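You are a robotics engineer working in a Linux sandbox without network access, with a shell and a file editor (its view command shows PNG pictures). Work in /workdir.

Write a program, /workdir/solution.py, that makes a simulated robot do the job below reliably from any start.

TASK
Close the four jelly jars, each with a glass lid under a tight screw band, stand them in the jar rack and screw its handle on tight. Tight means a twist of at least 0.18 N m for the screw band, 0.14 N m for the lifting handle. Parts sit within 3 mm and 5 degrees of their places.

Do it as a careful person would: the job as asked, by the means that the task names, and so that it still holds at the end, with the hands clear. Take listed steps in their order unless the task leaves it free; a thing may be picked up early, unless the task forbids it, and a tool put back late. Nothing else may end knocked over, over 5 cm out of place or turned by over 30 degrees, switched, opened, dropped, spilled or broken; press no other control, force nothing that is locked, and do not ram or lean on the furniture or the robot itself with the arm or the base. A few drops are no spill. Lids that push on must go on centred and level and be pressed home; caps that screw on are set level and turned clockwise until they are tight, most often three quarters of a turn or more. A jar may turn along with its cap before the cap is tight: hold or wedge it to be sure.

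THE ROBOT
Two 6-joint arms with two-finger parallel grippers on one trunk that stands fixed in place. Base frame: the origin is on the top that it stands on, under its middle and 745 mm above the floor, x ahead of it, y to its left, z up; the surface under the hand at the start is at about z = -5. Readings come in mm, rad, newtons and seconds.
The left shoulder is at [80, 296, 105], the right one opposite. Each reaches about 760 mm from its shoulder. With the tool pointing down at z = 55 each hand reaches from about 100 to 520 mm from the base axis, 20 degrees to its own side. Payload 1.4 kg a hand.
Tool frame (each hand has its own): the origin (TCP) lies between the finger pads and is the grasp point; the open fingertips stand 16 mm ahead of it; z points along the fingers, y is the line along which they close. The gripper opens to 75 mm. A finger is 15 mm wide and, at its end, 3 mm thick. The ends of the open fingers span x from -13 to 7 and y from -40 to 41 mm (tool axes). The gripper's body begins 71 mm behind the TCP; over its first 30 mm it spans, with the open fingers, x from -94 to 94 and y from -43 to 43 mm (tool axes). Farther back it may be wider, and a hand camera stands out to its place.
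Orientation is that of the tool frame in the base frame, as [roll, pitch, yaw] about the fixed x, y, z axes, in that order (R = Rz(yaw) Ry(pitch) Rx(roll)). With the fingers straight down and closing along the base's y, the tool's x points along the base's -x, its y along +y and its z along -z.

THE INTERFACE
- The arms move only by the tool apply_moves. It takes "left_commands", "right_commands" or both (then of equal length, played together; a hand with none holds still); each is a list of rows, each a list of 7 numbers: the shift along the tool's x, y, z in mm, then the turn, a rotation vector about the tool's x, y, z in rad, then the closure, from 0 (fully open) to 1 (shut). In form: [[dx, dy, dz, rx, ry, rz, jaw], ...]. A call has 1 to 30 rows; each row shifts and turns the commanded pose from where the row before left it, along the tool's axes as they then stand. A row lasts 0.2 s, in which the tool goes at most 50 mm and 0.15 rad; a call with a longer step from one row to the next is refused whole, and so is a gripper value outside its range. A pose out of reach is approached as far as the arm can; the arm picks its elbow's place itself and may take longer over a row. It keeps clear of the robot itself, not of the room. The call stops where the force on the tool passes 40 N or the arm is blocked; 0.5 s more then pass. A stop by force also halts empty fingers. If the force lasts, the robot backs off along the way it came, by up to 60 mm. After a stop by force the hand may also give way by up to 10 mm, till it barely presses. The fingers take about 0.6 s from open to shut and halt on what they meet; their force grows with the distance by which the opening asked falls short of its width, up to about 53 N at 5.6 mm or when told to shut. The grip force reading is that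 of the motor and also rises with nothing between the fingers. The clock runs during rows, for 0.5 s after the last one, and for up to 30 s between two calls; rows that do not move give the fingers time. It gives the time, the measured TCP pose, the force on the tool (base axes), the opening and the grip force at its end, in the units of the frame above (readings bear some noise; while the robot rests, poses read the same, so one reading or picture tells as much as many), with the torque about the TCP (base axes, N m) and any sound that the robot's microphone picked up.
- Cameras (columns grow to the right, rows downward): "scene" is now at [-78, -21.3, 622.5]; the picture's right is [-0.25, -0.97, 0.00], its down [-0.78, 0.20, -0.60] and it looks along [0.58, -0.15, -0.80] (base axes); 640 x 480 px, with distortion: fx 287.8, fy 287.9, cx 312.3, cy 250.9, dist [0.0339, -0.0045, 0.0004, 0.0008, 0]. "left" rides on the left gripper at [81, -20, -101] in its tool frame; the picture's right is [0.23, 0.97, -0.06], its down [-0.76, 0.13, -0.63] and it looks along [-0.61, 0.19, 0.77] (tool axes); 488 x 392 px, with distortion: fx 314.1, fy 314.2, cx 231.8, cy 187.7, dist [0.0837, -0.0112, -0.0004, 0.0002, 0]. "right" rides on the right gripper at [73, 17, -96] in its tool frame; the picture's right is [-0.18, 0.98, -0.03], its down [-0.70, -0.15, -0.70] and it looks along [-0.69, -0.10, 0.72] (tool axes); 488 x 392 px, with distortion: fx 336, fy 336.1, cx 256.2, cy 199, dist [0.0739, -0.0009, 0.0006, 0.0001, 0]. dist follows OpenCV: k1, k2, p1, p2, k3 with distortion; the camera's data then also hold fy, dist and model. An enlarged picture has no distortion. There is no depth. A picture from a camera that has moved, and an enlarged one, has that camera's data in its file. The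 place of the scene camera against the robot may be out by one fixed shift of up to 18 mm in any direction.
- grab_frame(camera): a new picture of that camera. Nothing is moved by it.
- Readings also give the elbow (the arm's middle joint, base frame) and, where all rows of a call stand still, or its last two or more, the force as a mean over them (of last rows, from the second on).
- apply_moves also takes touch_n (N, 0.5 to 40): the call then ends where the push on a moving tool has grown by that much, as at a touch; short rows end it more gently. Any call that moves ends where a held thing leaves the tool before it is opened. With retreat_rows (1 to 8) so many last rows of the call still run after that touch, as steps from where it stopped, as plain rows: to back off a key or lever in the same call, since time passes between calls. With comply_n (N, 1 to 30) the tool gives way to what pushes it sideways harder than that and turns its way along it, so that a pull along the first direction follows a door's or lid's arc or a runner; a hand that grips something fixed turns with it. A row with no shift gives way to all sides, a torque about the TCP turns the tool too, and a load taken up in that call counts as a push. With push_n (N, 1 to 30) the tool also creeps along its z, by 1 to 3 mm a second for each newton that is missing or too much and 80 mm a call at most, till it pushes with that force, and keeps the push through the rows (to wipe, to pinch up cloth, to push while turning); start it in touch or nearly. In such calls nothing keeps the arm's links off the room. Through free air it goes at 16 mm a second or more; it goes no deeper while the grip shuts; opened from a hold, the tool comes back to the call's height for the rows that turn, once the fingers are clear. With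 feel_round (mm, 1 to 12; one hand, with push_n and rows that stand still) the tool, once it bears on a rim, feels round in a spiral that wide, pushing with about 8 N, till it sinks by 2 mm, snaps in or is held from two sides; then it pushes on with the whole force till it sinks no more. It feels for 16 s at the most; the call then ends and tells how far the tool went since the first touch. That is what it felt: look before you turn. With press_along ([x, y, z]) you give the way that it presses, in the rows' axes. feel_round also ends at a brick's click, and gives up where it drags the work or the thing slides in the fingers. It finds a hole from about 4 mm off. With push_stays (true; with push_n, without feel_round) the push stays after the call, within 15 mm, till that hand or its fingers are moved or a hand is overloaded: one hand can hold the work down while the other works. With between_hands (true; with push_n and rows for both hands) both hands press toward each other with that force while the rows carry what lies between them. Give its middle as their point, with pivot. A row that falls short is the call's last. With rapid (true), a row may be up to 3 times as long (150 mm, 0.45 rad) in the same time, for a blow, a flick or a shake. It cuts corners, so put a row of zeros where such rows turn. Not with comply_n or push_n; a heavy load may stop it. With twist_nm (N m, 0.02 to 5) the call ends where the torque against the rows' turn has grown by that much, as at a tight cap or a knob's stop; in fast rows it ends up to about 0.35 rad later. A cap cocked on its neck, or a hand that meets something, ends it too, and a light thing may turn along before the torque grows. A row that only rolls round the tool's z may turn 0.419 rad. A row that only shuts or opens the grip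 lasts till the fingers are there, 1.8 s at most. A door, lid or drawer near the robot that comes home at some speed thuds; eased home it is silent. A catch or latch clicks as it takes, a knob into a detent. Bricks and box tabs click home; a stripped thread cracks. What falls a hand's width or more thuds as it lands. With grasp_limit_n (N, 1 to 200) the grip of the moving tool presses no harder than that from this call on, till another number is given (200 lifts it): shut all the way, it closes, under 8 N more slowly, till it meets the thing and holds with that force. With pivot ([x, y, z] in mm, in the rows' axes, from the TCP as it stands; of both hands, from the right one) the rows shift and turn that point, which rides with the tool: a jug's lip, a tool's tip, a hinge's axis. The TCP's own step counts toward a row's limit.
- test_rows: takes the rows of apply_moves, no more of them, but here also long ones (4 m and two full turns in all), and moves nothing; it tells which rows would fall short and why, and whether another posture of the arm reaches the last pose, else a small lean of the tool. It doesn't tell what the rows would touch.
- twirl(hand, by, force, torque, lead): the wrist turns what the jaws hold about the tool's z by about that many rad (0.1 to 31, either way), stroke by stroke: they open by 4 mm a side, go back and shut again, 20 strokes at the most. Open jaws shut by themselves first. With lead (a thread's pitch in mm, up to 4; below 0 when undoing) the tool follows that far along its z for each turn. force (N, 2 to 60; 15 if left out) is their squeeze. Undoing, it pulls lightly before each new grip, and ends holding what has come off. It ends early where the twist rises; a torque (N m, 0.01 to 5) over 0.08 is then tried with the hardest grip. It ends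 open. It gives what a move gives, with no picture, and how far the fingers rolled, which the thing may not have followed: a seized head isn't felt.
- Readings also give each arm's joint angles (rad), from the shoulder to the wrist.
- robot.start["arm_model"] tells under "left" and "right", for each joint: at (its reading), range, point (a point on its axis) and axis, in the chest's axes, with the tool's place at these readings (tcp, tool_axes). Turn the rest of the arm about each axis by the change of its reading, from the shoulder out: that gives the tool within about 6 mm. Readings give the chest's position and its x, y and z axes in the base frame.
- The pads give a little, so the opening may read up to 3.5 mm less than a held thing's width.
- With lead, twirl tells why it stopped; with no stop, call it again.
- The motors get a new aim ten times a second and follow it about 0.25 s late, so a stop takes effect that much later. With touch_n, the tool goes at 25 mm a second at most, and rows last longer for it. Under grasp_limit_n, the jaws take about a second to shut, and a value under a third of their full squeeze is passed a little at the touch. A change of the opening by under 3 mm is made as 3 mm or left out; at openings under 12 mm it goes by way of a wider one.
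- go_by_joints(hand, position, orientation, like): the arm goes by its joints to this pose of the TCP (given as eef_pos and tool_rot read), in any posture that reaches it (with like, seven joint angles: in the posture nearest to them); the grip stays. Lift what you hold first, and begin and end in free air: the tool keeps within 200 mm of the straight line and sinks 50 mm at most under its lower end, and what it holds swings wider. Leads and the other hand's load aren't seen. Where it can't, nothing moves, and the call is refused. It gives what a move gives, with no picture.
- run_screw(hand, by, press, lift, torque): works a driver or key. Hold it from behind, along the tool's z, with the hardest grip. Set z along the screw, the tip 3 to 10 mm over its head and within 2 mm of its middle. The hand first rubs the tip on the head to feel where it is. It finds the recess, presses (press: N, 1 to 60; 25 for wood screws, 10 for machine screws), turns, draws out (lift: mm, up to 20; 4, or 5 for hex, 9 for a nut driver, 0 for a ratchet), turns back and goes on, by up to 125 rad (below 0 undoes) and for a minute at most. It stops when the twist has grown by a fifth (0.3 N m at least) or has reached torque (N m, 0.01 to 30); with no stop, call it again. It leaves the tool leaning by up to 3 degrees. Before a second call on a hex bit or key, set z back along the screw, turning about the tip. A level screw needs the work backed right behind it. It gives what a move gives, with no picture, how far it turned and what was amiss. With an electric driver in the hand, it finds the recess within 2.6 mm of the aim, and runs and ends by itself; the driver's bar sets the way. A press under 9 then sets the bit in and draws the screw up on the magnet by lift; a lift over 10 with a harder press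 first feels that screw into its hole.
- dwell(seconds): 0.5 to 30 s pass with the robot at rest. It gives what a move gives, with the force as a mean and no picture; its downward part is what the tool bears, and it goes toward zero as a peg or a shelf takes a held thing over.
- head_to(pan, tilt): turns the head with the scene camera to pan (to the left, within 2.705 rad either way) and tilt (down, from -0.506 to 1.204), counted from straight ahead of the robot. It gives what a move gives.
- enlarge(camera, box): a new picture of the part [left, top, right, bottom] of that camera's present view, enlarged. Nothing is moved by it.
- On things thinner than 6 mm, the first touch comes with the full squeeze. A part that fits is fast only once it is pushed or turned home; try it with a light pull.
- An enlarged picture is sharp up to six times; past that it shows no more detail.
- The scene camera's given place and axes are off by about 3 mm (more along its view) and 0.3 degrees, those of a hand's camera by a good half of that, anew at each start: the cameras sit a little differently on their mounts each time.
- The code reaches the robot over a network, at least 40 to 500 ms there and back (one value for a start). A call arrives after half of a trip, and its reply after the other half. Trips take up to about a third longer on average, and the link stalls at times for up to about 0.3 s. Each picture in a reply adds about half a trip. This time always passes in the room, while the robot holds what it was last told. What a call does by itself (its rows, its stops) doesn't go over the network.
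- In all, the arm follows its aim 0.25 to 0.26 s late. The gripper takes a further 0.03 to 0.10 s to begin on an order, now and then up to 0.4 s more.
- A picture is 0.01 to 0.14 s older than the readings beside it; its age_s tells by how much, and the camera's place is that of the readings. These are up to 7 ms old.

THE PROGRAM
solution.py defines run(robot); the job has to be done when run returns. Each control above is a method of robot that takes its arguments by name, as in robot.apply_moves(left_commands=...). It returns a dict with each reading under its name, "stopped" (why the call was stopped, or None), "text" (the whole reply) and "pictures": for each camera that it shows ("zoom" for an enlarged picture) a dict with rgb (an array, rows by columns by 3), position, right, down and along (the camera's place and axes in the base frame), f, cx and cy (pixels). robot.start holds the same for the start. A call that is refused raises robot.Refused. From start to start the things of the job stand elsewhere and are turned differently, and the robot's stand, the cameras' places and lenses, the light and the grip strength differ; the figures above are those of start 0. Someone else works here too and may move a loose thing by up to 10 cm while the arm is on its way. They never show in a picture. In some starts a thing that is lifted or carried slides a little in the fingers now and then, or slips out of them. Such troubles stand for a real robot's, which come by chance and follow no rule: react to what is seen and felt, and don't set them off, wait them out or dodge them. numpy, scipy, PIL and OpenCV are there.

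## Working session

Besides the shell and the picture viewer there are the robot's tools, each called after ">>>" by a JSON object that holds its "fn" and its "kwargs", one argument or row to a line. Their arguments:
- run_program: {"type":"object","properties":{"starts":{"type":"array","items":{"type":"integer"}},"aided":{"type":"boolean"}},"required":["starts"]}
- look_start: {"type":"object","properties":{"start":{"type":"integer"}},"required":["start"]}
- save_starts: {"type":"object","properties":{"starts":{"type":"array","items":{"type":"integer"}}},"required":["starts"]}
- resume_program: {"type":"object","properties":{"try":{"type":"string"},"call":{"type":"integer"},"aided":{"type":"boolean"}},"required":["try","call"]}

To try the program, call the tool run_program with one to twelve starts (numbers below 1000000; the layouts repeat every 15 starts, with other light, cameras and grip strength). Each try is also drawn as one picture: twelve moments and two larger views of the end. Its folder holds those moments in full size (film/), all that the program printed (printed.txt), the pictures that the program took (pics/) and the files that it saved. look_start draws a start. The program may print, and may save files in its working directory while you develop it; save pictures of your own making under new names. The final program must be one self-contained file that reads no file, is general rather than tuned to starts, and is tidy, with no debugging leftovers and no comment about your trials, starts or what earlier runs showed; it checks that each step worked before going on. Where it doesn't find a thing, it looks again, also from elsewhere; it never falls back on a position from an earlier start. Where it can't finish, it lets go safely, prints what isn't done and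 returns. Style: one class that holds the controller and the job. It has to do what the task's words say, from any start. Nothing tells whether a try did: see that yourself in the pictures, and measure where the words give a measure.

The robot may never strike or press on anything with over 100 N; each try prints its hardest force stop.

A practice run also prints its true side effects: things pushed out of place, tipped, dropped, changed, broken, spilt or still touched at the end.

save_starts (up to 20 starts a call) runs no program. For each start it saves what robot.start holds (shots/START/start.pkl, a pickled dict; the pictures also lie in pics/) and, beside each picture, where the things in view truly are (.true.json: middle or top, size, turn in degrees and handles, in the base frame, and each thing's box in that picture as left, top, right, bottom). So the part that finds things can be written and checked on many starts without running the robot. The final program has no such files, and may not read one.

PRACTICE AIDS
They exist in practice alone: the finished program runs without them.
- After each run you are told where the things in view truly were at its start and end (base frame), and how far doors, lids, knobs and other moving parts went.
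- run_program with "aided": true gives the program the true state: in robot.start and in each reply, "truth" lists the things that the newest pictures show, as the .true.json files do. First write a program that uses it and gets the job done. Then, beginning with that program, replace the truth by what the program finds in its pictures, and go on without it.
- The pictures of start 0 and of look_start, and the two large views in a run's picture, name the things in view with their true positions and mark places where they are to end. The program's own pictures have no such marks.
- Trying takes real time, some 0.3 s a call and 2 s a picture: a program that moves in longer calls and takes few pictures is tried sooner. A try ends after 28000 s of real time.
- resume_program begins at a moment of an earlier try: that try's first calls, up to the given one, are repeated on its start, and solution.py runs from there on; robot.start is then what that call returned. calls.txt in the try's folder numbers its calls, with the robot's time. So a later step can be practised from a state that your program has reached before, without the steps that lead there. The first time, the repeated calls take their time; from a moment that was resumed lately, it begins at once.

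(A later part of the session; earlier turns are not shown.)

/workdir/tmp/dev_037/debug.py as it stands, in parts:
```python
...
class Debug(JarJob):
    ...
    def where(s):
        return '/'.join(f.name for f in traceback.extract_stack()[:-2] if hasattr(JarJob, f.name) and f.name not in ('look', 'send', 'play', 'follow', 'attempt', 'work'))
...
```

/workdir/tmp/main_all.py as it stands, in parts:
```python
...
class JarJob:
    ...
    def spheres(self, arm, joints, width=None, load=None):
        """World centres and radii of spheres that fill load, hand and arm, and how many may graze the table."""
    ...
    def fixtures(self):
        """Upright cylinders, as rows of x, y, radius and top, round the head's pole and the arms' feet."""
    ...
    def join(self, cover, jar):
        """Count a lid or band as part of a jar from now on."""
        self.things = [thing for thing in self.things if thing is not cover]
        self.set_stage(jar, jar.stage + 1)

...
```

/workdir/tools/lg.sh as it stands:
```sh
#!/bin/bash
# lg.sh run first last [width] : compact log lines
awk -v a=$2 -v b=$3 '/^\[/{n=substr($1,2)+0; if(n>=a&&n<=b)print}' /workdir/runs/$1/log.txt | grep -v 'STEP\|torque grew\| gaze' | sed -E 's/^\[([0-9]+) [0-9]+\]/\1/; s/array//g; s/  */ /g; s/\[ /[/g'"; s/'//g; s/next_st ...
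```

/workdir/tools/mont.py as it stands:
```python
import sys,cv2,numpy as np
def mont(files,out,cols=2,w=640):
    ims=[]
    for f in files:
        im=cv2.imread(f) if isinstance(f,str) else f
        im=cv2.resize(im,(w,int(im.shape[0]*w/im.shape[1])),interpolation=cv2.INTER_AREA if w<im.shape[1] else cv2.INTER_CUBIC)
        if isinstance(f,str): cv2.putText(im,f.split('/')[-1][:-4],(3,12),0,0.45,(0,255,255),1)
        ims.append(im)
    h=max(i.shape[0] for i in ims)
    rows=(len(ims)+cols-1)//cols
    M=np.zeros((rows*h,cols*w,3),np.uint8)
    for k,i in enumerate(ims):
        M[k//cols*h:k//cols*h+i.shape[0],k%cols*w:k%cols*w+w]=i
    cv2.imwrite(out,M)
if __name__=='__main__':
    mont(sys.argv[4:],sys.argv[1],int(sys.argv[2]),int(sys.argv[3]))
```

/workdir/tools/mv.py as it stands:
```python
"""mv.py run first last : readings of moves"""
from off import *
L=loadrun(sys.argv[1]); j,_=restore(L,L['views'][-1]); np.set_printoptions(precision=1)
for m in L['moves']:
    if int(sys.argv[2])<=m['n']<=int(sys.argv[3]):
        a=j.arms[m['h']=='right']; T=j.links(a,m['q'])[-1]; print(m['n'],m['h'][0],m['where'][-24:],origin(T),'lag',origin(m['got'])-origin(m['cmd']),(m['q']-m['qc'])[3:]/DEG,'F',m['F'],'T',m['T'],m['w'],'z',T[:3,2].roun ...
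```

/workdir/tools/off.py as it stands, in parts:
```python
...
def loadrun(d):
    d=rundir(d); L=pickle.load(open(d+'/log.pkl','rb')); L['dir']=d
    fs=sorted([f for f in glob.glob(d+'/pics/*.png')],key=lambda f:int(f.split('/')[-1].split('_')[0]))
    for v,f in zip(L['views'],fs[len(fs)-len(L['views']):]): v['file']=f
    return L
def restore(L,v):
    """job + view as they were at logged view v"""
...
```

View /workdir/runs/037_start102/film.png

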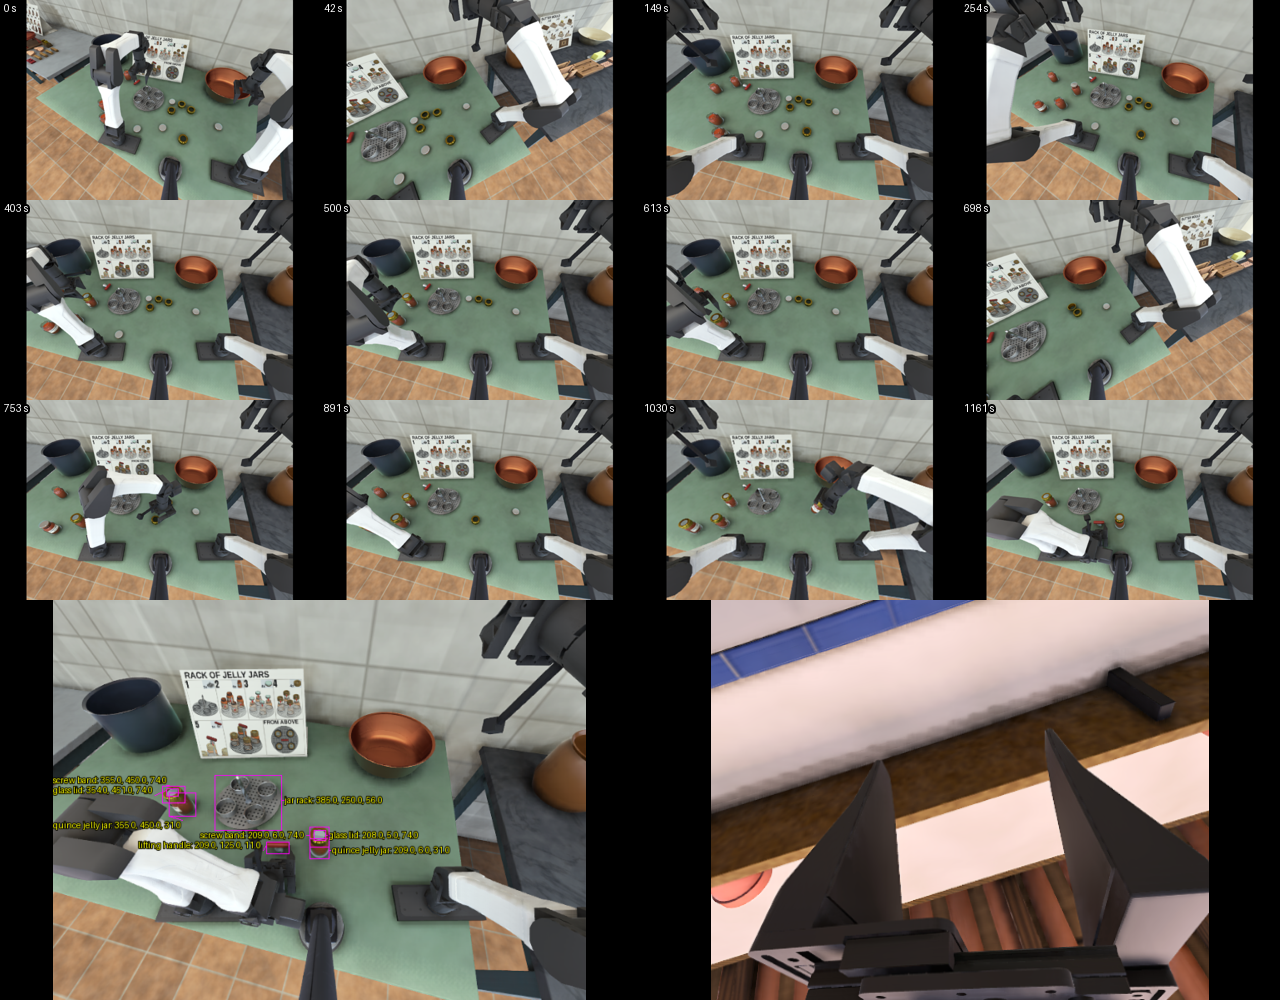

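```bash
cd /workdir; grep -c "would meet" runs/0{2,3}*/log.txt | grep -v ":0"; grep -h "would meet" runs/03[3-7]*/log.txt | cut -c1-220 | sort | uniq | head -40; cat dev/debug.py
```

```text
runs/021_start46/log.txt:4
runs/022_start16/log.txt:1
runs/027_start55/log.txt:1
runs/027_start58/log.txt:1
runs/035_start86/log.txt:2
runs/035_start93/log.txt:3
runs/037_start102/log.txt:9
runs/037_start103/log.txt:1
runs/037_start107/log.txt:1
runs/037_start111/log.txt:1
[217 368] !! ["left hand out of reach, approached as far as the arm can: row 3 (row 3: the arm would meet the robot's body; short by 17.0 mm and 0.0 rad)"]
[236 397] !! ["right hand out of reach, approached as far as the arm can: row 3 (row 3: the arm would meet the robot's body; short by 16.0 mm and 0.0 rad)"]
[292 485] !! ["right hand out of reach, approached as far as the arm can: row 3 (row 3: the arm would meet the robot's body; short by 8.0 mm and 0.0 rad)"]
[355 770] !! ["right hand out of reach, approached as far as the arm can: row 4 (row 4: the arm would meet the robot's body; short by 13.0 mm and 0.0 rad)"]
[408 871] !! ["right hand out of reach, approached as far as the arm can: row 5 (row 5: the arm would meet the robot's body; short by 7.0 mm and 0.0 rad)"]
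[602 1138] !! ["left hand out of reach, approached as far as the arm can: row 28 (row 28: the arm would meet the robot's body; short by 9.0 mm and 0.0 rad)"]
[615 1199] !! ["right hand out of reach, approached as far as the arm can: row 1 (row 1: the arm would meet the robot's body; short by 4.0 mm and 0.0 rad)"]
[625 1144] !! ["left hand out of reach, approached as far as the arm can: row 3 (row 3: the arm would meet the robot's body; short by 5.0 mm and 0.0 rad)"]
[627 1146] !! ["left hand out of reach, approached as far as the arm can: row 1 (row 1: the arm would meet the robot's body; short by 9.0 mm and 0.0 rad)"]
[629 1148] !! ["left hand out of reach, approached as far as the arm can: row 1 (row 1: the arm would meet the robot's body; short by 9.0 mm and 0.0 rad)"]
[631 1150] !! ["left hand out of reach, approached as far as the arm can: row 1 (row 1: the arm would meet the robot's body; short by 9.0 mm and 0.0 rad)"]
[633 1152] !! ["left hand out of reach, approached as far as the arm can: row 1 (row 1: the arm would meet the robot's body; short by 9.0 mm and 0.0 rad)"]
[635 1154] !! ["left hand out of reach, approached as far as the arm can: row 1 (row 1: the arm would meet the robot's body; short by 9.0 mm and 0.0 rad)"]
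[637 1156] !! ["left hand out of reach, approached as far as the arm can: row 1 (row 1: the arm would meet the robot's body; short by 9.0 mm and 0.0 rad)"]
[639 1158] !! ["left hand out of reach, approached as far as the arm can: row 1 (row 1: the arm would meet the robot's body; short by 9.0 mm and 0.0 rad)"]
[641 1160] !! ["left hand out of reach, approached as far as the arm can: row 1 (row 1: the arm would meet the robot's body; short by 9.0 mm and 0.0 rad)"]
[829 1697] !! ["left hand out of reach, approached as far as the arm can: row 6 (row 6: the arm would meet the robot's body; short by 4.0 mm and 0.0 rad)"]


import pickle, time, traceback, copy, sys
np.set_printoptions(precision=1, suppress=True, linewidth=220)
class Spy:
    def __init__(s, robot):
        s.r = robot; s.start = robot.start; s.Refused = robot.Refused; s.n = 0; s.t = robot.start.get('t', 0); s.truth = robot.start.get('truth', [])
        s.out = open('log.txt', 'w'); s.t0 = time.time(); s.most = 6
    def say(s, *a):
        print(f'[{s.n} {s.t:.0f}]', *a, file=s.out, flush=True)
    def __getattr__(s, name):
        def f(**k):
            r = getattr(s.r, name)(**k); s.n += 1; s.t = r.get('t', s.t)
            if r.get('pictures'): s.truth = r.get('truth', [])
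            x = [l for l in r['text'].split('\n') if any(w in l.lower() for w in ('sound', 'stopp', 'short', 'reach', 'thud', 'crack', 'click', 'left the', 'heard'))]
            if x: s.say('!!', x)
            return r
        return f
class Debug(JarJob):
    def __init__(s, robot, resume=None):
        s.spy = Spy(robot); s.say = s.spy.say; s.views = []; s.moves = []; s.marks = {}
        if resume: s.robot = s.spy; s.reading = robot.start; s.random = np.random.default_rng(0); s.spy.n = resume[1]; s.resume(*resume)
        else: super().__init__(s.spy)
    def where(s):
        return '/'.join(f.name for f in traceback.extract_stack()[:-2] if hasattr(JarJob, f.name) and f.name not in ('look', 'send', 'play', 'follow', 'attempt', 'work'))
    def look(s, arm=None, point=None, radius=None):
        v = super().look(arm, point, radius)
        d = {k: x for k, x in vars(v).items() if k not in ('rgb', 'arm', 'visible')}
        s.views.append(copy.deepcopy(dict(d, n=s.spy.n, name=arm.name if arm else 'scene', where=s.where(), point=point, truth=s.spy.truth,
                        state=s.state())))
        return v
    def state(s):
        d = {k: v for k, v in vars(s).items() if k not in ('spy', 'say', 'views', 'moves', 'marks', 'robot', 'reading', 'lenses', 'random')}
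        d['reading'] = {k: v for k, v in s.reading.items() if k not in ('pictures', 'text', 'truth', 'arm_model')}
        return d
    def send(s, arm, steps, **k):
        c = arm.command; r = super().send(arm, steps, **k); R = s.reading; h = arm.name
        s.moves.append(dict(n=s.spy.n, t=R['t'], h=h, cmd=c, got=s.read_pose(h), qc=s.joints(arm, c), q=s.joints(arm), F=R[h + '_contact_force'], T=R[h + '_wrist_torque'], w=arm.width, where=s.where(), rows=len(steps)))
        return r
    def fit_arm(s, arm, sg):
        m = super().fit_arm(arm, sg)
        if len(sg) > 6: s.say('cal', arm.name, arm.offsets / DEG, s.base(arm) - origin(arm.given_foot), rotation_vector(arm.foot) / DEG, origin(arm.mount) - origin(arm.given_mount), m)
        return m
    def take_stock(s, view):
        a = [t.lost for t in s.things]; r = super().take_stock(view)
        ch = [f"{t.kind}{s.middle(t)}{'LOST' * t.lost}" for t, l in zip(s.things, a) if t.lost != l]
        if ch or not r: s.say('stock', r, *ch)
        return r
    def note(s, e):
        print(f'[{s.spy.n}]', str(e)[:60]); s.say('SETBACK', e, [f.name for f in traceback.extract_tb(e.__traceback__)][1:]); s.spy.setbacks = vars(s.spy).get('setbacks', 0) + 1
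        if s.spy.setbacks > s.spy.most: raise KeyError('enough')
    def follow_rack(s):
        b = origin(s.rack); r = super().follow_rack()
        if r: s.say('RACK MOVED', b, origin(s.rack))
        return r
    def gaze_at_rack(s, g):
        r = super().gaze_at_rack(g); s.say(' gaze', None if r is None else (origin(r), rotation_vector(r) / DEG)); return r
    def sight_rack(s, arm, near):
        try: c = super().sight_rack(arm, near)
        except RuntimeError as e:
            if 'rack isn' not in str(e) or not vars(s.spy).get('lenient'): raise
            s.say(' sight FAILED'); return shift()
        p = s.rack @ shift(z=127); s.say(' sight', origin(c @ s.rack) - origin(s.rack), 'stud', origin(c @ p) - origin(p), rotation_vector(c) / DEG); return c
    def let_go(s, arm, thing):
        super().let_go(arm, thing)
        if thing.stage == RACKED: s.measure(arm, thing, thing.pose)
    def near(s, p, r=45):
        return ' '.join(f"{t['name'].split()[-1]}{[int(x) for x in t['centre']]}y{t['yaw']:.0f}t{t['tilt']}" for t in s.spy.truth if apart(t['centre'], p) < r)
    def fit(s, view, edges, guess, spreads, reach, visible):
        p, sc = super().fit(view, edges, guess, spreads, reach, visible); d = inv(guess) @ p; w = s.where().split('/')
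        if sc <= max([f['score'] for f in s.views[-1].get('fits', [])], default=-1) + .03: return p, sc
        s.views[-1].setdefault('fits', []).append(dict(edges=[(b.astype(np.float16), m) for b, m in edges], guess=guess, spreads=spreads, reach=reach, visible=np.packbits(visible > 0), pose=p, score=sc))
        s.say(' fit', (['-'] + [x for x in w if x not in ('fit', 'measure', 'see_load', 'see_at_hand', 'check_load')])[-1], origin(p), 'd', origin(d), rotation_vector(d) / DEG, f'{sc:.2f}', s.near(origin(p)))
        return p, sc
    def plan_carry(s, *a, **k):
        t = time.process_time(); p = super().plan_carry(*a, **k)
        s.say('plan', s.where().replace('next_step/', '').replace('/plan_carry', ''), p and (p.arm.name, p.thing.kind, origin(p.thing.pose).round(), origin(p.goal).round(), 'tilt', round(np.arccos(-p.grip[Z, Z]) / DEG), 'cost', round(float(p.cost), 1)), f'{time.process_time() - t:.1f}s')
        return p
    def ft(s, arm): return f"F{np.array(s.reading[arm.name + '_contact_force'])} T{s.reading[arm.name + '_wrist_torque']} w{arm.width}"
    def press(s, arm, *a, **k):
        if 'seat' in s.where() and arm.load.kind in COVERS and vars(s.spy).get('hover'):
            jar = min(s.known('jar'), key=lambda t: apart(origin(t.pose), origin(s.tool(arm)))); q, sc = s.measure(arm, jar, jar.pose, 6); T = s.tool(arm)
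            s.say(' hover', arm.load.kind, 'load-jar tool xy: noted', (origin(T @ arm.load_pose) - origin(jar.pose))[:2] @ T[:2, :2], 'seen', (origin(T @ arm.load_pose) - origin(q @ shift(z=80)))[:2] @ T[:2, :2], f'{sc:.2f}')
        b = s.tool(arm) @ arm.load_pose; p = super().press(arm, *a, **k); s.say(' press', k, origin(b), '->', origin(p), s.ft(arm), s.reading['stopped']); return p
    def grasp(s, arm, *a, **k):
        try: super().grasp(arm, *a, **k)
        finally: s.say(' grasp', arm.name, s.ft(arm))
    def stroke(s, arm, axis, angle, *a, **k):
        b = inv(axis) @ s.tool(arm); r = super().stroke(arm, axis, angle, *a, **k); went = angle / 2 - rotation_vector(turn(Z, angle / 2) @ inv(axis) @ s.tool(arm) @ inv(b))[Z]
        if angle > 0: s.say(' stroke', round(angle / DEG), round(went / DEG), r, origin(s.tool(arm)), s.ft(arm), 'Tax %.2f' % (axis[:3, 2] @ s.reading[arm.name + '_wrist_torque']))
        return r
    def next_step(s):
        s.say('STEP'); s.marks[s.spy.n] = copy.deepcopy(s.state()); return super().next_step()
    def resume(s, path, n):
        L = pickle.load(open(path, 'rb')); st = L['marks'].get(n) or [v for v in L['views'] if v['n'] == n][0]['state']; st.pop('reading'); vars(s).update(st); [vars(a).setdefault('hemmed_in', 0) for a in s.arms]
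        s.lenses = {k: SimpleNamespace(**x, rgb=np.zeros((*x['size'][::-1], 3), np.uint8)) for k, x in L['lenses'].items()}
    def save(s):
        pickle.dump(dict(views=s.views, moves=s.moves, marks=s.marks, state=s.state(), lenses={k: {a: b for a, b in vars(v).items() if a not in ('rgb', 'arm', 'visible')} for k, v in s.lenses.items()}), open('log.pkl', 'wb'))
```

```bash
cd /workdir/tools; cat > meet.py <<'E'
from off import *
import re
def worst(j,arm,q,label):
    # gaps in true-world and in the robot's own belief (motor angles, given foot)
    out=[]
    for mode in ('true','belief'):
        jj=copy.deepcopy(j); a=[x for x in jj.arms if x.name==arm.name][0]; qq=q.copy()
        if mode=='belief':
            qq=q-a.offsets
            for x in jj.arms: x.foot=x.given_foot
        C,R,_=jj.spheres(a,qq,width=75,load=(None,None)); cyl=np.array(jj.fixtures())
        aside=np.hypot(C[:,None,0]-cyl[:,0],C[:,None,1]-cyl[:,1])-cyl[:,2]; above=C[:,None,2]-cyl[:,3]
        g=np.where((aside>0)&(above>0),np.hypot(aside,above),np.maximum(aside,above))-R[:,None]
        s=[]
        for k in np.argsort(g.min(0))[:3]:
            i=np.argmin(g[:,k]); s.append(f'fx{k} s{i} {g[i,k]:.0f} at{C[i].round()}')
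        out.append(mode+': '+'; '.join(s)+f' | table {(C[16:,2]-R[16:]).min():.0f} s{16+np.argmin(C[16:,2]-R[16:])}')
    print(label,arm.name,'q',(q-arm.offsets)); [print('   ',o) for o in out]
if __name__=='__main__':
  for run in ['027_start55','027_start58','035_start86','035_start93','037_start102','037_start103','037_start107','037_start111']:
    L=loadrun(run); ns=[int(re.match(r'\[(\d+)',l).group(1)) for l in open(L['dir']+'/log.txt') if "would meet the robot" in l][:3 if '102' not in run else 1]
    for n in ns:
        v=[v for v in L['views'] if v['n']<=n][-1]; j,_=restore(L,v)
        later=[v['state'] for v in L['views'] if v['n']>n]+[L['state']]
        for a0,a1 in zip(j.arms,later[0]['arms']):
            if len(a1.refused)>len(a0.refused): worst(j,a0,a1.refused[len(a0.refused)],f'{run}:{n}')
E
python meet.py
```

```text
027_start55:985 right q [-1.46 -0.64  2.26  1.43  1.43 -0.06]
    true: fx11 s10 27 at[  31. -392.  152.]; fx12 s0 83 at[  43. -391.  109.]; fx16 s0 83 at[  43. -391.  109.] | table 163 s16
    belief: fx11 s10 31 at[  41. -392.  149.]; fx12 s0 80 at[  53. -391.  106.]; fx16 s0 80 at[  53. -391.  106.] | table 160 s16
027_start58:206 right q [ 1.77 -0.46  2.39  0.83  1.74  0.4 ]
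    true: fx0 s21 24 at[ -6. -66. 140.]; fx11 s30 34 at[ -12. -227.  138.]; fx1 s5 36 at[ -5. -88.  74.] | table 109 s16
    belief: fx0 s21 13 at[-10. -58. 148.]; fx1 s1 25 at[ -8. -83.  62.]; fx11 s30 36 at[ -12. -219.  137.] | table 114 s16
035_start86:355 right q [ 1.54 -0.06  2.07  1.18  1.54  0.1 ]
    true: fx0 s21 23 at[  8. -53. 129.]; fx1 s9 46 at[ 13. -87.  91.]; fx11 s30 51 at[  38. -185.  193.] | table 116 s20
    belief: fx0 s21 11 at[ 17. -41. 137.]; fx1 s5 43 at[ 17. -87.  85.]; fx11 s30 59 at[  30. -179.  195.] | table 123 s20
035_start86:408 right q [ 0.56 -0.48  2.54  1.12  0.93 -1.52]
    true: fx19 s1 9 at[  96. -199.   27.]; fx11 s17 21 at[ 110. -231.   86.]; fx18 s3 30 at[  98. -205.   38.] | table 59 s30
    belief: fx19 s1 12 at[  99. -192.   35.]; fx11 s17 21 at[ 113. -225.   93.]; fx18 s3 34 at[ 101. -198.   45.] | table 62 s30
035_start93:217 left q [ 1.36 -0.5   2.37  1.16  1.43 -0.83]
    true: fx2 s30 18 at[147. 259. 169.]; fx7 s0 38 at[ 70. 194.  64.]; fx3 s0 40 at[ 70. 194.  64.] | table 120 s17
    belief: fx2 s30 17 at[144. 254. 166.]; fx7 s0 38 at[ 66. 188.  64.]; fx3 s0 40 at[ 66. 188.  64.] | table 119 s17
035_start93:236 right q [1.49 0.86 0.76 1.39 1.63 0.46]
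    true: fx2 s21 16 at[ 80. 223. 139.]; fx0 s30 38 at[ 24.  85. 176.]; fx7 s1 41 at[ 58. 178.  65.] | table 121 s16
    belief: fx2 s21 10 at[ 70. 223. 144.]; fx0 s30 39 at[ 26.  80. 177.]; fx7 s1 44 at[ 53. 179.  69.] | table 124 s16
035_start93:292 right q [1.54 0.59 1.25 0.99 1.76 0.5 ]
    true: fx0 s30 15 at[  8.  67. 144.]; fx2 s21 30 at[ 67. 208. 138.]; fx7 s1 34 at[ 56. 177.  55.] | table 110 s17
    belief: fx0 s30 16 at[  9.  63. 145.]; fx2 s21 25 at[ 58. 208. 144.]; fx3 s1 36 at[ 51. 178.  60.] | table 114 s17
037_start102:625 left q [ 1.7  -0.05  2.66  0.72  2.41 -1.43]
    true: fx7 s22 20 at[ 67. 159.  47.]; fx0 s33 30 at[ 21.  94. 115.]; fx3 s22 31 at[ 67. 159.  47.] | table 25 s23
    belief: fx7 s22 13 at[ 78. 159.  43.]; fx3 s22 25 at[ 78. 159.  43.]; fx1 s33 34 at[ 34.  91. 109.] | table 18 s23
037_start103:829 left q [ 1.63 -0.41  2.59  0.5   2.01  0.23]
    true: fx1 s14 13 at[61. 45. 62.]; fx2 s30 28 at[ 40. 197.  71.]; fx3 s30 29 at[ 40. 197.  71.] | table 51 s30
    belief: fx1 s14 18 at[61. 50. 65.]; fx2 s30 27 at[ 40. 201.  71.]; fx3 s30 29 at[ 40. 201.  71.] | table 51 s30
037_start107:602 left q [ 1.72 -0.26  2.53  1.04  2.33 -1.28]
    true: fx0 s33 33 at[ 22.  87. 172.]; fx2 s20 56 at[ 95. 178.  91.]; fx7 s20 59 at[ 95. 178.  91.] | table 78 s22
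    belief: fx0 s33 37 at[ 30.  96. 167.]; fx2 s20 52 at[103. 187.  87.]; fx7 s20 55 at[103. 187.  87.] | table 74 s22
037_start111:615 right q [ 1.57  0.69  1.46  0.9   2.32 -1.58]
    true: fx0 s38 25 at[ 56.  47. 270.]; fx7 s22 39 at[ 90. 154.  61.]; fx2 s33 39 at[ 58. 171. 140.] | table 38 s23
    belief: fx0 s38 24 at[ 61.  42. 279.]; fx2 s33 33 at[ 61. 174. 155.]; fx7 s22 38 at[ 92. 162.  75.] | table 47 s21
```

```bash
cd /workdir/tools; ./lg.sh 037_start103 795 872 200; python mv.py 037_start103 802 807;  python mv.py 037_start103 826 851; ./lg.sh 037_start110 765 800 200; python mv.py 037_start110 772 777; grep -h "left the tool" ../runs/0*/log.txt | grep SETBACK | cut -c1-330 | sed 's/the held thing left the tool; the commanded pose is now the measured one//'
```

```text
796 fit let_go [227.9 -243.4 52. ] d [1.9 0.6 1.2] [-0.5 0.2 -0. ] 0.74 jar[226, -235, 42]y-66t0 lid[226, -237, 84]y-88t0 band[226, -235, 84]y-79t0
798 plan rack_jar (right, jar, ([173., 15., 0.]), ([198., -339., 4.]), tilt, 0, cost, 2.3) 0.4s
800 fit locate [174. 12. 49.] d [-2.6 -0.6 1.5] [0.3 -1. 0. ] 0.75 lid[171, 20, 78]y-117t0 jar[172, 20, 36]y-166t0 band[172, 20, 78]y-23t0
804 grasp right F[0.2 1.1 0.5] T[-0.03, -0.02, 0.03] w50.4
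806 !! [stopped in row 5 (right hand): the held thing left the tool; the commanded pose is now the measured one]
806 SETBACK the right arm was held up: stopped in row 5 (right hand): the held thing left the tool; the commanded pose is now the measured one [rack_jar, seat, aim, sight_rack, sight_rack, travel, fol
815 fit identify [112.5 83. 25.1] d [1.8 -3.1 -2.9] [0. -0.6 2.4] 0.65 lid[100, 116, 19]y-159t91 jar[115, 76, 22]y-155t91 band[100, 116, 21]y-164t91
816 fit identify [113.7 81.1 28.4] d [-1.4 10.4 0.4] [0. -0.1 2.8] 0.25 lid[100, 116, 19]y-159t91 jar[115, 76, 22]y-155t91 band[100, 116, 21]y-164t91
816 fit identify [112.7 83. 24.6] d [-0.9 9.8 -3.4] [0. -0.6 6.4] 0.68 lid[100, 116, 19]y-159t91 jar[115, 76, 22]y-155t91 band[100, 116, 21]y-164t91
817 fit identify [110.3 77. 24.4] d [-2.4 -13.3 -3.6] [0. -0.1 1.3] 0.19 lid[100, 116, 19]y-159t91 jar[115, 76, 22]y-155t91 band[100, 116, 21]y-164t91
817 fit identify [108.2 79.1 24.7] d [-8.3 -11.1 -3.3] [-0. 0.1 -1.2] 0.22 lid[100, 116, 19]y-159t91 jar[115, 76, 22]y-155t91 band[100, 116, 21]y-164t91
818 fit identify [89.9 83.3 47. ] d [-0.1 -6.7 -0. ] [-0.2 1. 0. ] 0.28 lid[100, 116, 19]y-159t91 jar[115, 76, 22]y-155t91 band[100, 116, 21]y-164t91
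818 stock True jar[115.5 72.9 27.1]
824 plan stand_up/relocate (left, jar, ([132., 29., 28.]), ([170., -80., 1.]), tilt, 59, cost, 13.0) 1.2s
826 fit locate [108.7 83.6 25.9] d [-2. -2.7 -1.2] [-0. -0.2 0.2] 0.49 lid[100, 116, 19]y-159t91 jar[115, 76, 22]y-155t91 band[100, 116, 21]y-164t91
829 !! ["left hand out of reach, approached as far as the arm can: row 6 (row 6: the arm would meet the robots body; short by 4.0 mm and 0.0 rad)"]
830 SETBACK the left arm came too near the robot [stand_up, relocate, carry, pick, take_hold, settle, straight, follow, play, play, send, send]
844 plan stand_up/relocate (left, jar, ([127., 32., 28.]), ([170., -80., 3.]), tilt, 69, cost, 21.7) 1.1s
846 fit locate [110.5 85.3 25.7] d [1.4 3.1 -1.8] [-0. -0. 0.2] 0.59 lid[100, 116, 19]y-159t91 jar[115, 76, 22]y-155t91 band[100, 116, 21]y-164t91
849 !! [stopped in row 6 (left hand): the force on the tool passed its limit at 49 N (the readings are from after the stop); the commanded pose is now the measured one]
850 SETBACK the left arm was held up: stopped in row 6 (left hand): the force on the tool passed its limit at 49 N (the readings are from after the stop); the commanded pose is now the measured one [s
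864 plan stand_up/relocate (left, jar, ([132., 34., 28.]), ([170., -80., 3.]), tilt, 69, cost, 23.3) 1.1s
866 fit locate [110.5 84.8 25. ] d [2.8 -1.9 -2.4] [-0. 0.6 0.1] 0.59 lid[100, 116, 19]y-159t91 jar[115, 76, 22]y-155t91 band[100, 116, 21]y-164t91
869 !! [stopped in row 6 (left hand): the force on the tool passed its limit at 48 N (the readings are from after the stop); the commanded pose is now the measured one]
870 SETBACK the left arm was held up: stopped in row 6 (left hand): the force on the tool passed its limit at 48 N (the readings are from after the stop); the commanded pose is now the measured one [s
802 r ar/pick/take_hold/travel [173.9  11.7 121.7] lag [-0.1  0.5 -0. ] [0.8 0.3 0.2] F [0.1, 2.6, 0.9] T [0.0, -0.03, 0.01] 75.0 z [-0.0, 0.01, -1.0]
803 r ake_hold/settle/straight [173.9  11.9  86.2] lag [0.1 0.1 0.5] [0.6 0.3 0.1] F [0.4, -0.2, 0.7] T [-0.05, 0.02, -0.02] 75.0 z [-0.0, 0.01, -1.0]
804 r /grasp/grasp/set_fingers [173.6  12.7  85. ] lag [-0.3  0.9 -0.6] [0.1 0.5 0. ] F [0.2, 1.1, 0.5] T [-0.03, -0.02, 0.03] 50.4 z [0.0, 0.01, -1.0]
805 r /lift/lift/rise/straight [171.8  15.8 100.8] lag [-2.   3.1 -2.2] [-0.1 -0.   0.1] F [0.6, -3.4, -3.4] T [0.05, -0.02, 0.03] 50.4 z [0.0, 0.01, -1.0]
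807 l /clear_hands/set_fingers [350.4 288.  494.2] lag [ 2.2 -1.3  0.2] [-0.8 -0.7 -0.3] F [-0.1, 0.4, 0.5] T [0.02, -0.03, 0.01] 75.0 z [1.0, -0.01, 0.07]
828 l ry/pick/take_hold/travel [ 79.6 108.4  91.1] lag [-0.1 -0.6 -0.4] [-0.3  0.1 -0.1] F [-2.3, -1.4, 1.2] T [0.04, 0.0, 0.02] 75.0 z [0.39, -0.42, -0.82]
830 l ake_hold/settle/straight [ 78.8 107.6  92.5] lag [-0.8 -0.8  1.5] [ 0.2 -0.4 -0.4] F [1.0, 0.2, -0.5] T [-0.01, -0.04, -0.03] 75.0 z [0.39, -0.42, -0.82]
831 l /clear_hands/set_fingers [ 78.3 107.5  93. ] lag [-1.3 -0.9  2. ] [ 0.3 -0.3 -0.2] F [0.8, 0.3, -1.0] T [0.0, 0.04, -0.01] 75.0 z [0.39, -0.42, -0.82]
832 l /clear_hands/park/travel [345.4 290.8 493.1] lag [-2.9  1.5 -0.9] [ 0.2  0.2 -0. ] F [0.0, 1.7, 3.0] T [-0.04, 0.11, -0.02] 75.0 z [1.0, 0.01, 0.07]
833 r /clear_hands/set_fingers [ 361.1 -308.8  488.4] lag [-0.5  0.   0.1] [ 0.5 -0.3 -0.2] F [0.3, 1.0, 0.9] T [-0.04, -0.01, 0.0] 75.0 z [1.0, 0.0, 0.06]
845 l /take_hold/locate/travel [170.  143.4  78.7] lag [1.5 1.8 0.1] [ 0.1  0.3 -0.3] F [-0.1, 0.5, 0.3] T [0.03, -0.01, 0.02] 75.0 z [-0.48, -0.58, -0.66]
848 l ry/pick/take_hold/travel [154.  125.2  78.4] lag [ 1.3  0.8 -0.1] [ 0.7  0.2 -0.8] F [2.5, 0.2, -1.5] T [0.02, -0.04, -0.02] 75.0 z [-0.49, -0.57, -0.65]
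850 l ake_hold/settle/straight [153.1 125.1  79.4] lag [-0.9 -0.1  1. ] [-0.  -0.3 -0.3] F [-3.2, 0.0, -0.4] T [0.0, -0.04, 0.04] 75.0 z [-0.49, -0.58, -0.65]
851 l /clear_hands/set_fingers [153.1 125.1  79.4] lag [-0.9 -0.1  1. ] [-0.  -0.3 -0.3] F [-1.7, 1.3, -0.6] T [-0.01, 0.02, 0.0] 75.0 z [-0.49, -0.58, -0.65]
774 grasp right F[-0.7 0.4 -0.8] T[-0.01, -0.05, -0.01] w51.0
776 !! [stopped in row 14 (right hand): the held thing left the tool; the commanded pose is now the measured one]
776 SETBACK the right arm was held up: stopped in row 14 (right hand): the held thing left the tool; the commanded pose is now the measured one [rack_jar, seat, aim, sight_rack, sight_rack, travel, fo
785 fit identify [622.9 -729.6 28.1] d [-0.9 0.9 0.1] [-0. -0. -1.5] 0.18 
785 fit identify [626.8 -731.6 29.4] d [-5.6 0.3 1.4] [-0. 0.2 -1.6] 0.22 
785 fit identify [633.4 -730.8 29.2] d [11.1 2.5 1.2] [0. -0. 0.7] 0.26 
786 fit identify [604.2 -644.7 31.7] d [-13.3 2.3 3.7] [-0. -0. -0.5] 0.19 
789 fit identify [620.3 -524.7 28.2] d [3.1 7.7 0.2] [0. 0. 0.8] 0.17 
790 fit identify [611.6 -533.7 30.1] d [-8.5 -6.3 2.1] [-0. -0. 0.6] 0.19 
790 fit identify [612.8 -535.8 27.1] d [10.2 2.9 -0.9] [0. 0. -0.7] 0.24 
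791 fit identify [604.9 -511.8 48. ] d [11.6 1.6 1. ] [1.7 0.4 0. ] 0.32 
792 fit identify [622.2 -539.2 30.5] d [-2.2 1.5 2.5] [-0. -0.1 -4.9] 0.16 
792 fit identify [617.7 -544.4 31.2] d [4.3 2.1 3.2] [0. -0. -1.] 0.25 
797 fit identify [606.6 -636.6 29.1] d [-14.1 -2.9 1.1] [0. -0.1 -1.2] 0.14 
797 fit identify [601.1 -635.9 31.4] d [-7.9 -4. 3.4] [0. 0.1 -1. ] 0.18 
798 fit identify [556.1 -602.7 27.9] d [-4.8 3.7 -0.1] [-0. 0.1 2.1] 0.12 
799 fit identify [620.7 -741.9 30.8] d [-1.7 10.2 2.8] [0. -0.1 3.6] 0.14 
799 fit identify [632.5 -746.9 31. ] d [15.6 -9.4 3. ] [-0. -0. 3.2] 0.25 
800 fit identify [543.5 -597.6 45.6] d [-9.8 -7.6 -1.4] [-0.9 1.3 0. ] 0.26 
772 r ake_hold/settle/straight [ 204.4 -437.1   84.5] lag [ 0.8  0.1 -0.4] [0.  0.1 0.2] F [-1.3, 0.6, -0.8] T [0.01, 0.02, -0.02] 75.0 z [0.01, -0.01, -1.0]
773 r ake_hold/settle/straight [ 203.1 -437.    84.8] lag [-0.5  0.2 -0.2] [-0.1 -0.2 -0.2] F [-1.8, 2.4, -1.9] T [0.01, 0.01, -0.05] 75.0 z [0.01, -0.01, -1.0]
774 r /grasp/grasp/set_fingers [ 203.1 -436.9   84.8] lag [-0.5  0.3 -0.2] [-0.1  0.1 -0.1] F [-0.7, 0.4, -0.8] T [-0.01, -0.05, -0.01] 51.0 z [0.01, -0.02, -1.0]
775 r /lift/lift/rise/straight [ 204.  -438.2  102.5] lag [ 1.  -1.3 -0.4] [-0.3 -0.1 -0.2] F [-0.3, 0.2, -5.4] T [0.02, 0.02, -0.01] 51.0 z [0.02, -0.02, -1.0]
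777 l /clear_hands/set_fingers [356.5 290.2 483.2] lag [-0.4  1.8 -1.3] [-0.5 -2.1  0.2] F [0.1, -0.7, -0.9] T [0.0, 0.01, 0.01] 74.8 z [1.0, -0.01, 0.06]
[566 1097] SETBACK the left arm was held up: stopped in row 4 (left hand):  ['next_step', 'next_step', 'stand_up', 'relocate', 'pick', 'lift', 'straight', 'follow', 'play', 'send', 'send']
[600 1170] SETBACK the right arm was held up: stopped in row 6 (right hand):  ['next_step', 'next_step', 'rack_jar', 'seat', 'aim', 'sight_rack', 'sight_rack', 'travel', 'follow', 'play', 'send', 'send']
[474 841] SETBACK the left arm was held up: stopped in row 5 (left hand):  ['recover', 'clear_hands', 'put_aside', 'set_down', 'travel', 'follow', 'play', 'play', 'send', 'send']
[120 237] SETBACK the right arm was held up: stopped in row 6 (right hand):  ['next_step', 'next_step', 'close_jar', 'put_lid', 'seat', 'aim', 'locate', 'travel', 'follow', 'play', 'play', 'send', 'send']
[678 1186] SETBACK the right arm was held up: stopped in row 6 (right hand):  ['next_step', 'next_step', 'rack_jar', 'seat', 'aim', 'sight_rack', 'sight_rack', 'travel', 'follow', 'play', 'play', 'send', 'send']
[104 149] SETBACK the right arm was held up: stopped in row 6 (right hand):  ['next_step', 'next_step', 'close_jar', 'put_lid', 'seat', 'aim', 'locate', 'travel', 'follow', 'play', 'play', 'send', 'send']
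[286 461] SETBACK the right arm was held up: stopped in row 5 (right hand):  ['next_step', 'next_step', 'close_jar', 'put_lid', 'seat', 'aim', 'locate', 'travel', 'follow', 'play', 'play', 'send', 'send']
[938 1522] SETBACK the right arm was held up: stopped in row 8 (right hand):  ['next_step', 'next_step', 'rack_jar', 'seat', 'aim', 'sight_rack', 'sight_rack', 'travel', 'follow', 'play', 'play', 'send', 'send']
[621 1164] SETBACK the right arm was held up: stopped in row 9 (right hand):  ['next_step', 'next_step', 'mount_handle', 'seat', 'aim', 'sight_rack', 'sight_rack', 'travel', 'follow', 'play', 'play', 'send', 'send']
[806 1659] SETBACK the right arm was held up: stopped in row 5 (right hand):  ['next_step', 'next_step', 'rack_jar', 'seat', 'aim', 'sight_rack', 'sight_rack', 'travel', 'follow', 'play', 'play', 'send', 'send']
[337 671] SETBACK the right arm was held up: stopped in row 8 (right hand):  ['next_step', 'next_step', 'close_jar', 'put_lid', 'seat', 'aim', 'locate', 'travel', 'follow', 'play', 'play', 'send', 'send']
[776 1474] SETBACK the right arm was held up: stopped in row 14 (right hand):  ['next_step', 'next_step', 'rack_jar', 'seat', 'aim', 'sight_rack', 'sight_rack', 'travel', 'follow', 'play', 'play', 'send', 'send']
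```

```bash
cd /workdir; ls runs/037_start103/film | tail -3; python - <<'E'
import cv2,numpy as np
a=cv2.imread('runs/037_start103/film.png')[600:]; b=cv2.imread('runs/037_start110/film.png')[600:]
cv2.imwrite('tmp/ends.png',np.vstack([a,b]))
E
```

```text
09_1827s.png
10_1857s.png
11_1887s.png
```

View /workdir/tmp/ends.png

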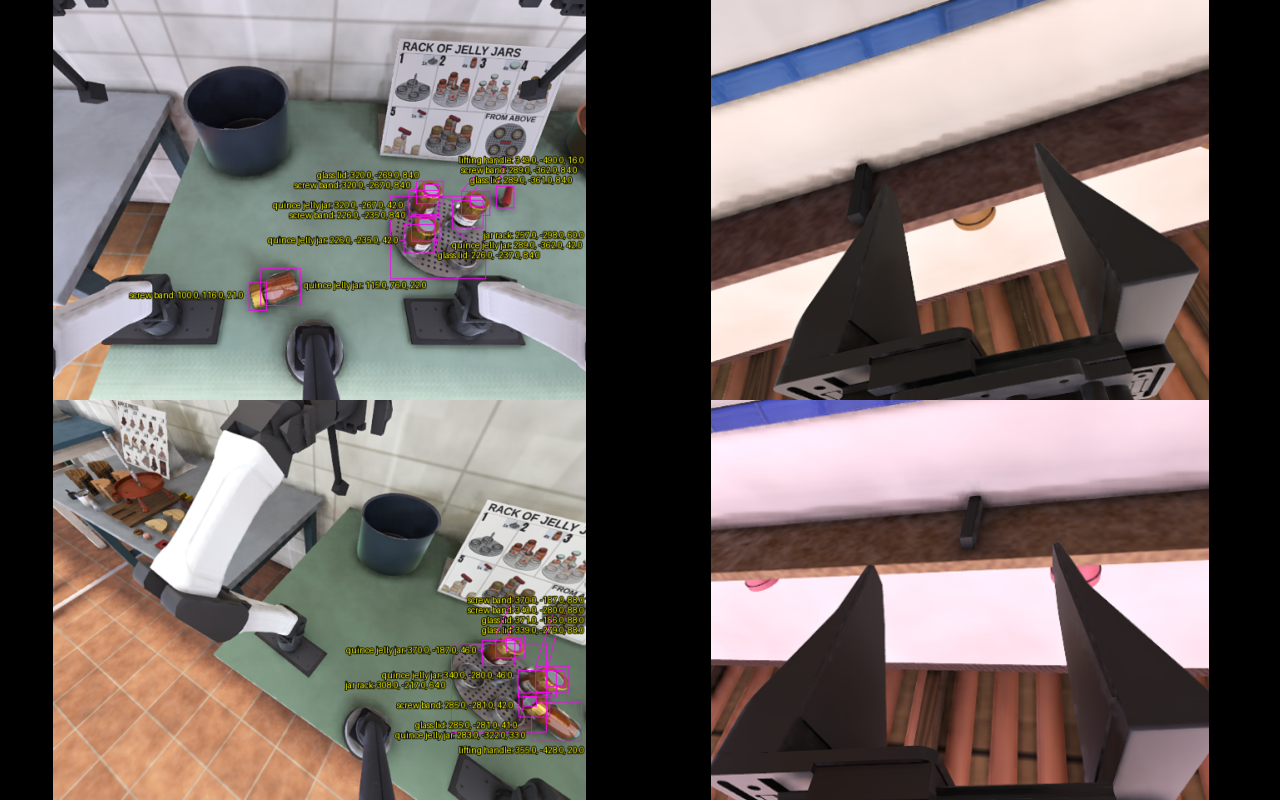

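```bash
cd /workdir/tools; ./lg.sh 037_start104 225 345 190 | grep -v "fit identify"; cat mockall.sh; cat mock.py | head -90
```

```text
229 grasp left F[-0.3 0.6 0.7] T[-0.01, 0.03, 0.04] w54.9
232 fit set_down [171.4 582.6 67.3] d [-0.4 -0.5 1.7] [-0. 0.2 -0. ] 0.75 jar[182, 587, 56]y13t0
234 press {} [170. 581.6 11.1] -> [169.4 581.1 0.2] F[2.2 2.3 4.7] T[-0.08, 0.05, 0.01] w54.9 None
238 plan close_jar/relocate None 0.1s
238 SETBACK no hand gets at a jar [close_jar, relocate, make_room]
262 stock True jar[140.7 350.8 40.1]
264 plan close_jar/relocate None 0.1s
264 SETBACK no hand gets at a jar [close_jar, relocate, make_room]
286 stock True jar[140.7 350.7 40.2]
288 plan close_jar/relocate None 0.1s
288 SETBACK no hand gets at a jar [close_jar, relocate, make_room]
310 stock True jar[140.7 350.7 40.2]
312 plan close_jar/relocate (left, jar, ([410., 362., 1.]), ([260., -290., 0.]), tilt, 45, cost, 12.8) 0.2s
314 fit locate [413.5 366.1 39.6] d [3.6 4. -2.3] [0.4 0.1 -0. ] 0.57 jar[423, 372, 37]y8t0
321 grasp left F[0.1 0.2 -0.4] T[0.0, -0.1, -0.02] w54.9
325 fit set_down [260.5 -280.1 59.9] d [-0.8 -1.2 -0.5] [-0. 0. -0.] 0.84 jar[273, -274, 46]y-52t2
327 press {} [263.7 -281.4 3. ] -> [264.6 -285.6 1.8] F[1.5 -4.3 5.2] T[0.11, 0.24, -0.05] w55.1 None
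331 plan close_jar/put_lid (right, lid, ([187., -183., 1.]), ([265., -286., 76.]), tilt, 0, cost, 0.0) 0.7s
334 fit locate [188.1 -186.3 5.8] d [0.7 -3.2 -2.6] [0. 0. 0.] 0.99 lid[200, -179, 4]y-89t0
342 grasp right F[0.1 -1. -0.5] T[-0.04, -0.03, -0.01] w41.0
345 fit locate [265.8 -287.2 39. ] d [1.9 0.2 -3.8] [0. 0.5 -0. ] 0.78 jar[278, -280, 37]y-52t0
cd /workdir/tools; export OMP_NUM_THREADS=1 OPENBLAS_NUM_THREADS=1; (python mock.py 'range(0,7)' > ../tmp/o1 2>&1 &  python mock.py "range(7,${1:-14})" > ../tmp/o2 2>&1; wait); tail -qn 20 ../tmp/o1 ../tmp/o2
"""kinematic dry run of the whole job over the saved layouts (no physics, no pictures)"""
from fence import *
LAY=pickle.load(open('/workdir/tmp/layouts.pkl','rb'))
RUN={0:30,1:31,2:32,3:33,4:34,5:35,6:51,14:44,7:37,8:38,9:39,10:40,11:41,12:42,13:43}
class Mock(JarJob):
    def __init__(s,k):
        st=pickle.load(open(f'/workdir/shots/{k}/start.pkl','rb')); super().__init__(SimpleNamespace(start=st,Refused=KeyError)); s.rows=0; s.calls=0; s.log=[]; s.hi=[]
        o=setup(f'01[456]_start{RUN[k]}')[1]; [setattr(s,a,getattr(o,a)) for a in ('rack','clutter','on_table','searchable')]
        s.things=[]
        for x in LAY[k]:
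            if kindof(x) in COUNTS:
                t=s.new_thing(kindof(x)); P=turn(Z,(x['yaw']+90)*DEG)@RESTS[t.kind][0]; t.pose=shift(*(x['centre']-origin(P@shift(z=t.height/2)))[:2])@P; t.lost=False; s.things.append(t)
        r=np.random.default_rng(k+100*int(os.environ.get('SEED',0))); s.random=r
        for t in s.known(): s.clutter=s.clutter[apart(s.clutter,s.middle(t))>75]
        for a in s.arms: a.calibrated=True; a.offsets=r.normal(0,1,6)*np.array([.4,.4,.4,2.5,1.5,3])*DEG; a.command=s.links(a,PARKED-a.offsets)[-1]
    def read_pose(s,name): return [a for a in s.arms if a.name==name][0].command if hasattr(s,'arms') else super().read_pose(name)
    def send(s,arm,steps,**k):
        steps=np.array(steps); assert norm(steps[:,:3],axis=1).max()<=50 and norm(steps[:,3:],axis=1).max()<=.15,'long row'
        s.rows+=len(steps); s.calls+=1
        return False
    def set_fingers(s,arm,opening,force=200): arm.opening=opening; arm.width=opening or 55; s.calls+=1; s.rows+=5
    def grasp(s,arm,thing,*a,**k): arm.opening=0; arm.width=WIDTHS[thing.kind][0] if thing.kind!='handle' or not s.upright(thing) else 16
    def measure(s,arm,thing,guess,reach=12): return guess,1
    def tighten(s,*a): return s.random.random()<.6 or super().tighten(*a)
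    def see_load(s,*a): return True
    def see_at_hand(s,arm,t,g): return g,1
    def see_rack(s,v,g,close=0): return g
    def take_stock(s,v): return True
    def turn_head(s,p): pass
    def look(s,arm=None,*a): return s.place_camera(s.lenses[arm.name if arm else 'scene'],arm)
    def fit(s,view,edges,guess,*a): return guess,1
    def seat(s,arm,goal,jar=None): s.goal=goal; super().seat(arm,goal,jar)
    def set_down(s,arm,goal): s.goal=goal; super().set_down(arm,goal)
    def press(s,arm,*a,**k): s.straight(arm,s.goal@inv(arm.load_pose)); return s.goal
    def follow(s,arm,legs,speed):
        if arm.load and arm.load.kind=='jar': P=s.links(arm,np.concatenate(legs))[-1]@arm.load_pose; s.hi.append((P[:,Z,3].max(),np.arccos(min(P[:,Z,Z].min(),1))/DEG*(arm.load.stage<THREADED)))
        super().follow(arm,legs,speed)
    def plan_carry(s,*a,**k):
        p=super().plan_carry(*a,**k)
        if p: s.log.append(f"{p.arm.name[0].upper()}{p.thing.kind[0]}{'' if 'rim' in k else '>'}{np.arccos(-p.grip[Z,Z])/DEG:.0f}:{p.cost:.0f}")
        return p
    def plan_meeting(s,arm):
        m,h=super().plan_meeting(arm); s.log.append(f'M{origin(m).astype(int)}{np.arccos(m[Z,Z])/DEG:.0f}'); return m,h
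    def plan_stroke(s,h):
        a,g,w=super().plan_stroke(h); s.log.append(f'{a.name[0]}S{w/DEG:.0f}/{np.arccos(-g[Z,Z])/DEG:.0f}'); return a,g,w
if __name__=='__main__':
  import traceback
  for k in eval(sys.argv[1]):
    j=Mock(k); t=time.time()
    try:
        for i in range(55):
            if not j.undone(): break
            j.next_step()
    except RuntimeError as e: j.log.append(f"ERR {e} {[f.name for f in traceback.extract_tb(e.__traceback__)][1:]}")
    print(k,*j.log,f'| sim {j.rows*.2+j.calls*.9:.0f}s cpu {time.time()-t:.0f}s jar z/tilt',np.max(j.hi+[(0,0)],0).round(),flush=True)
```

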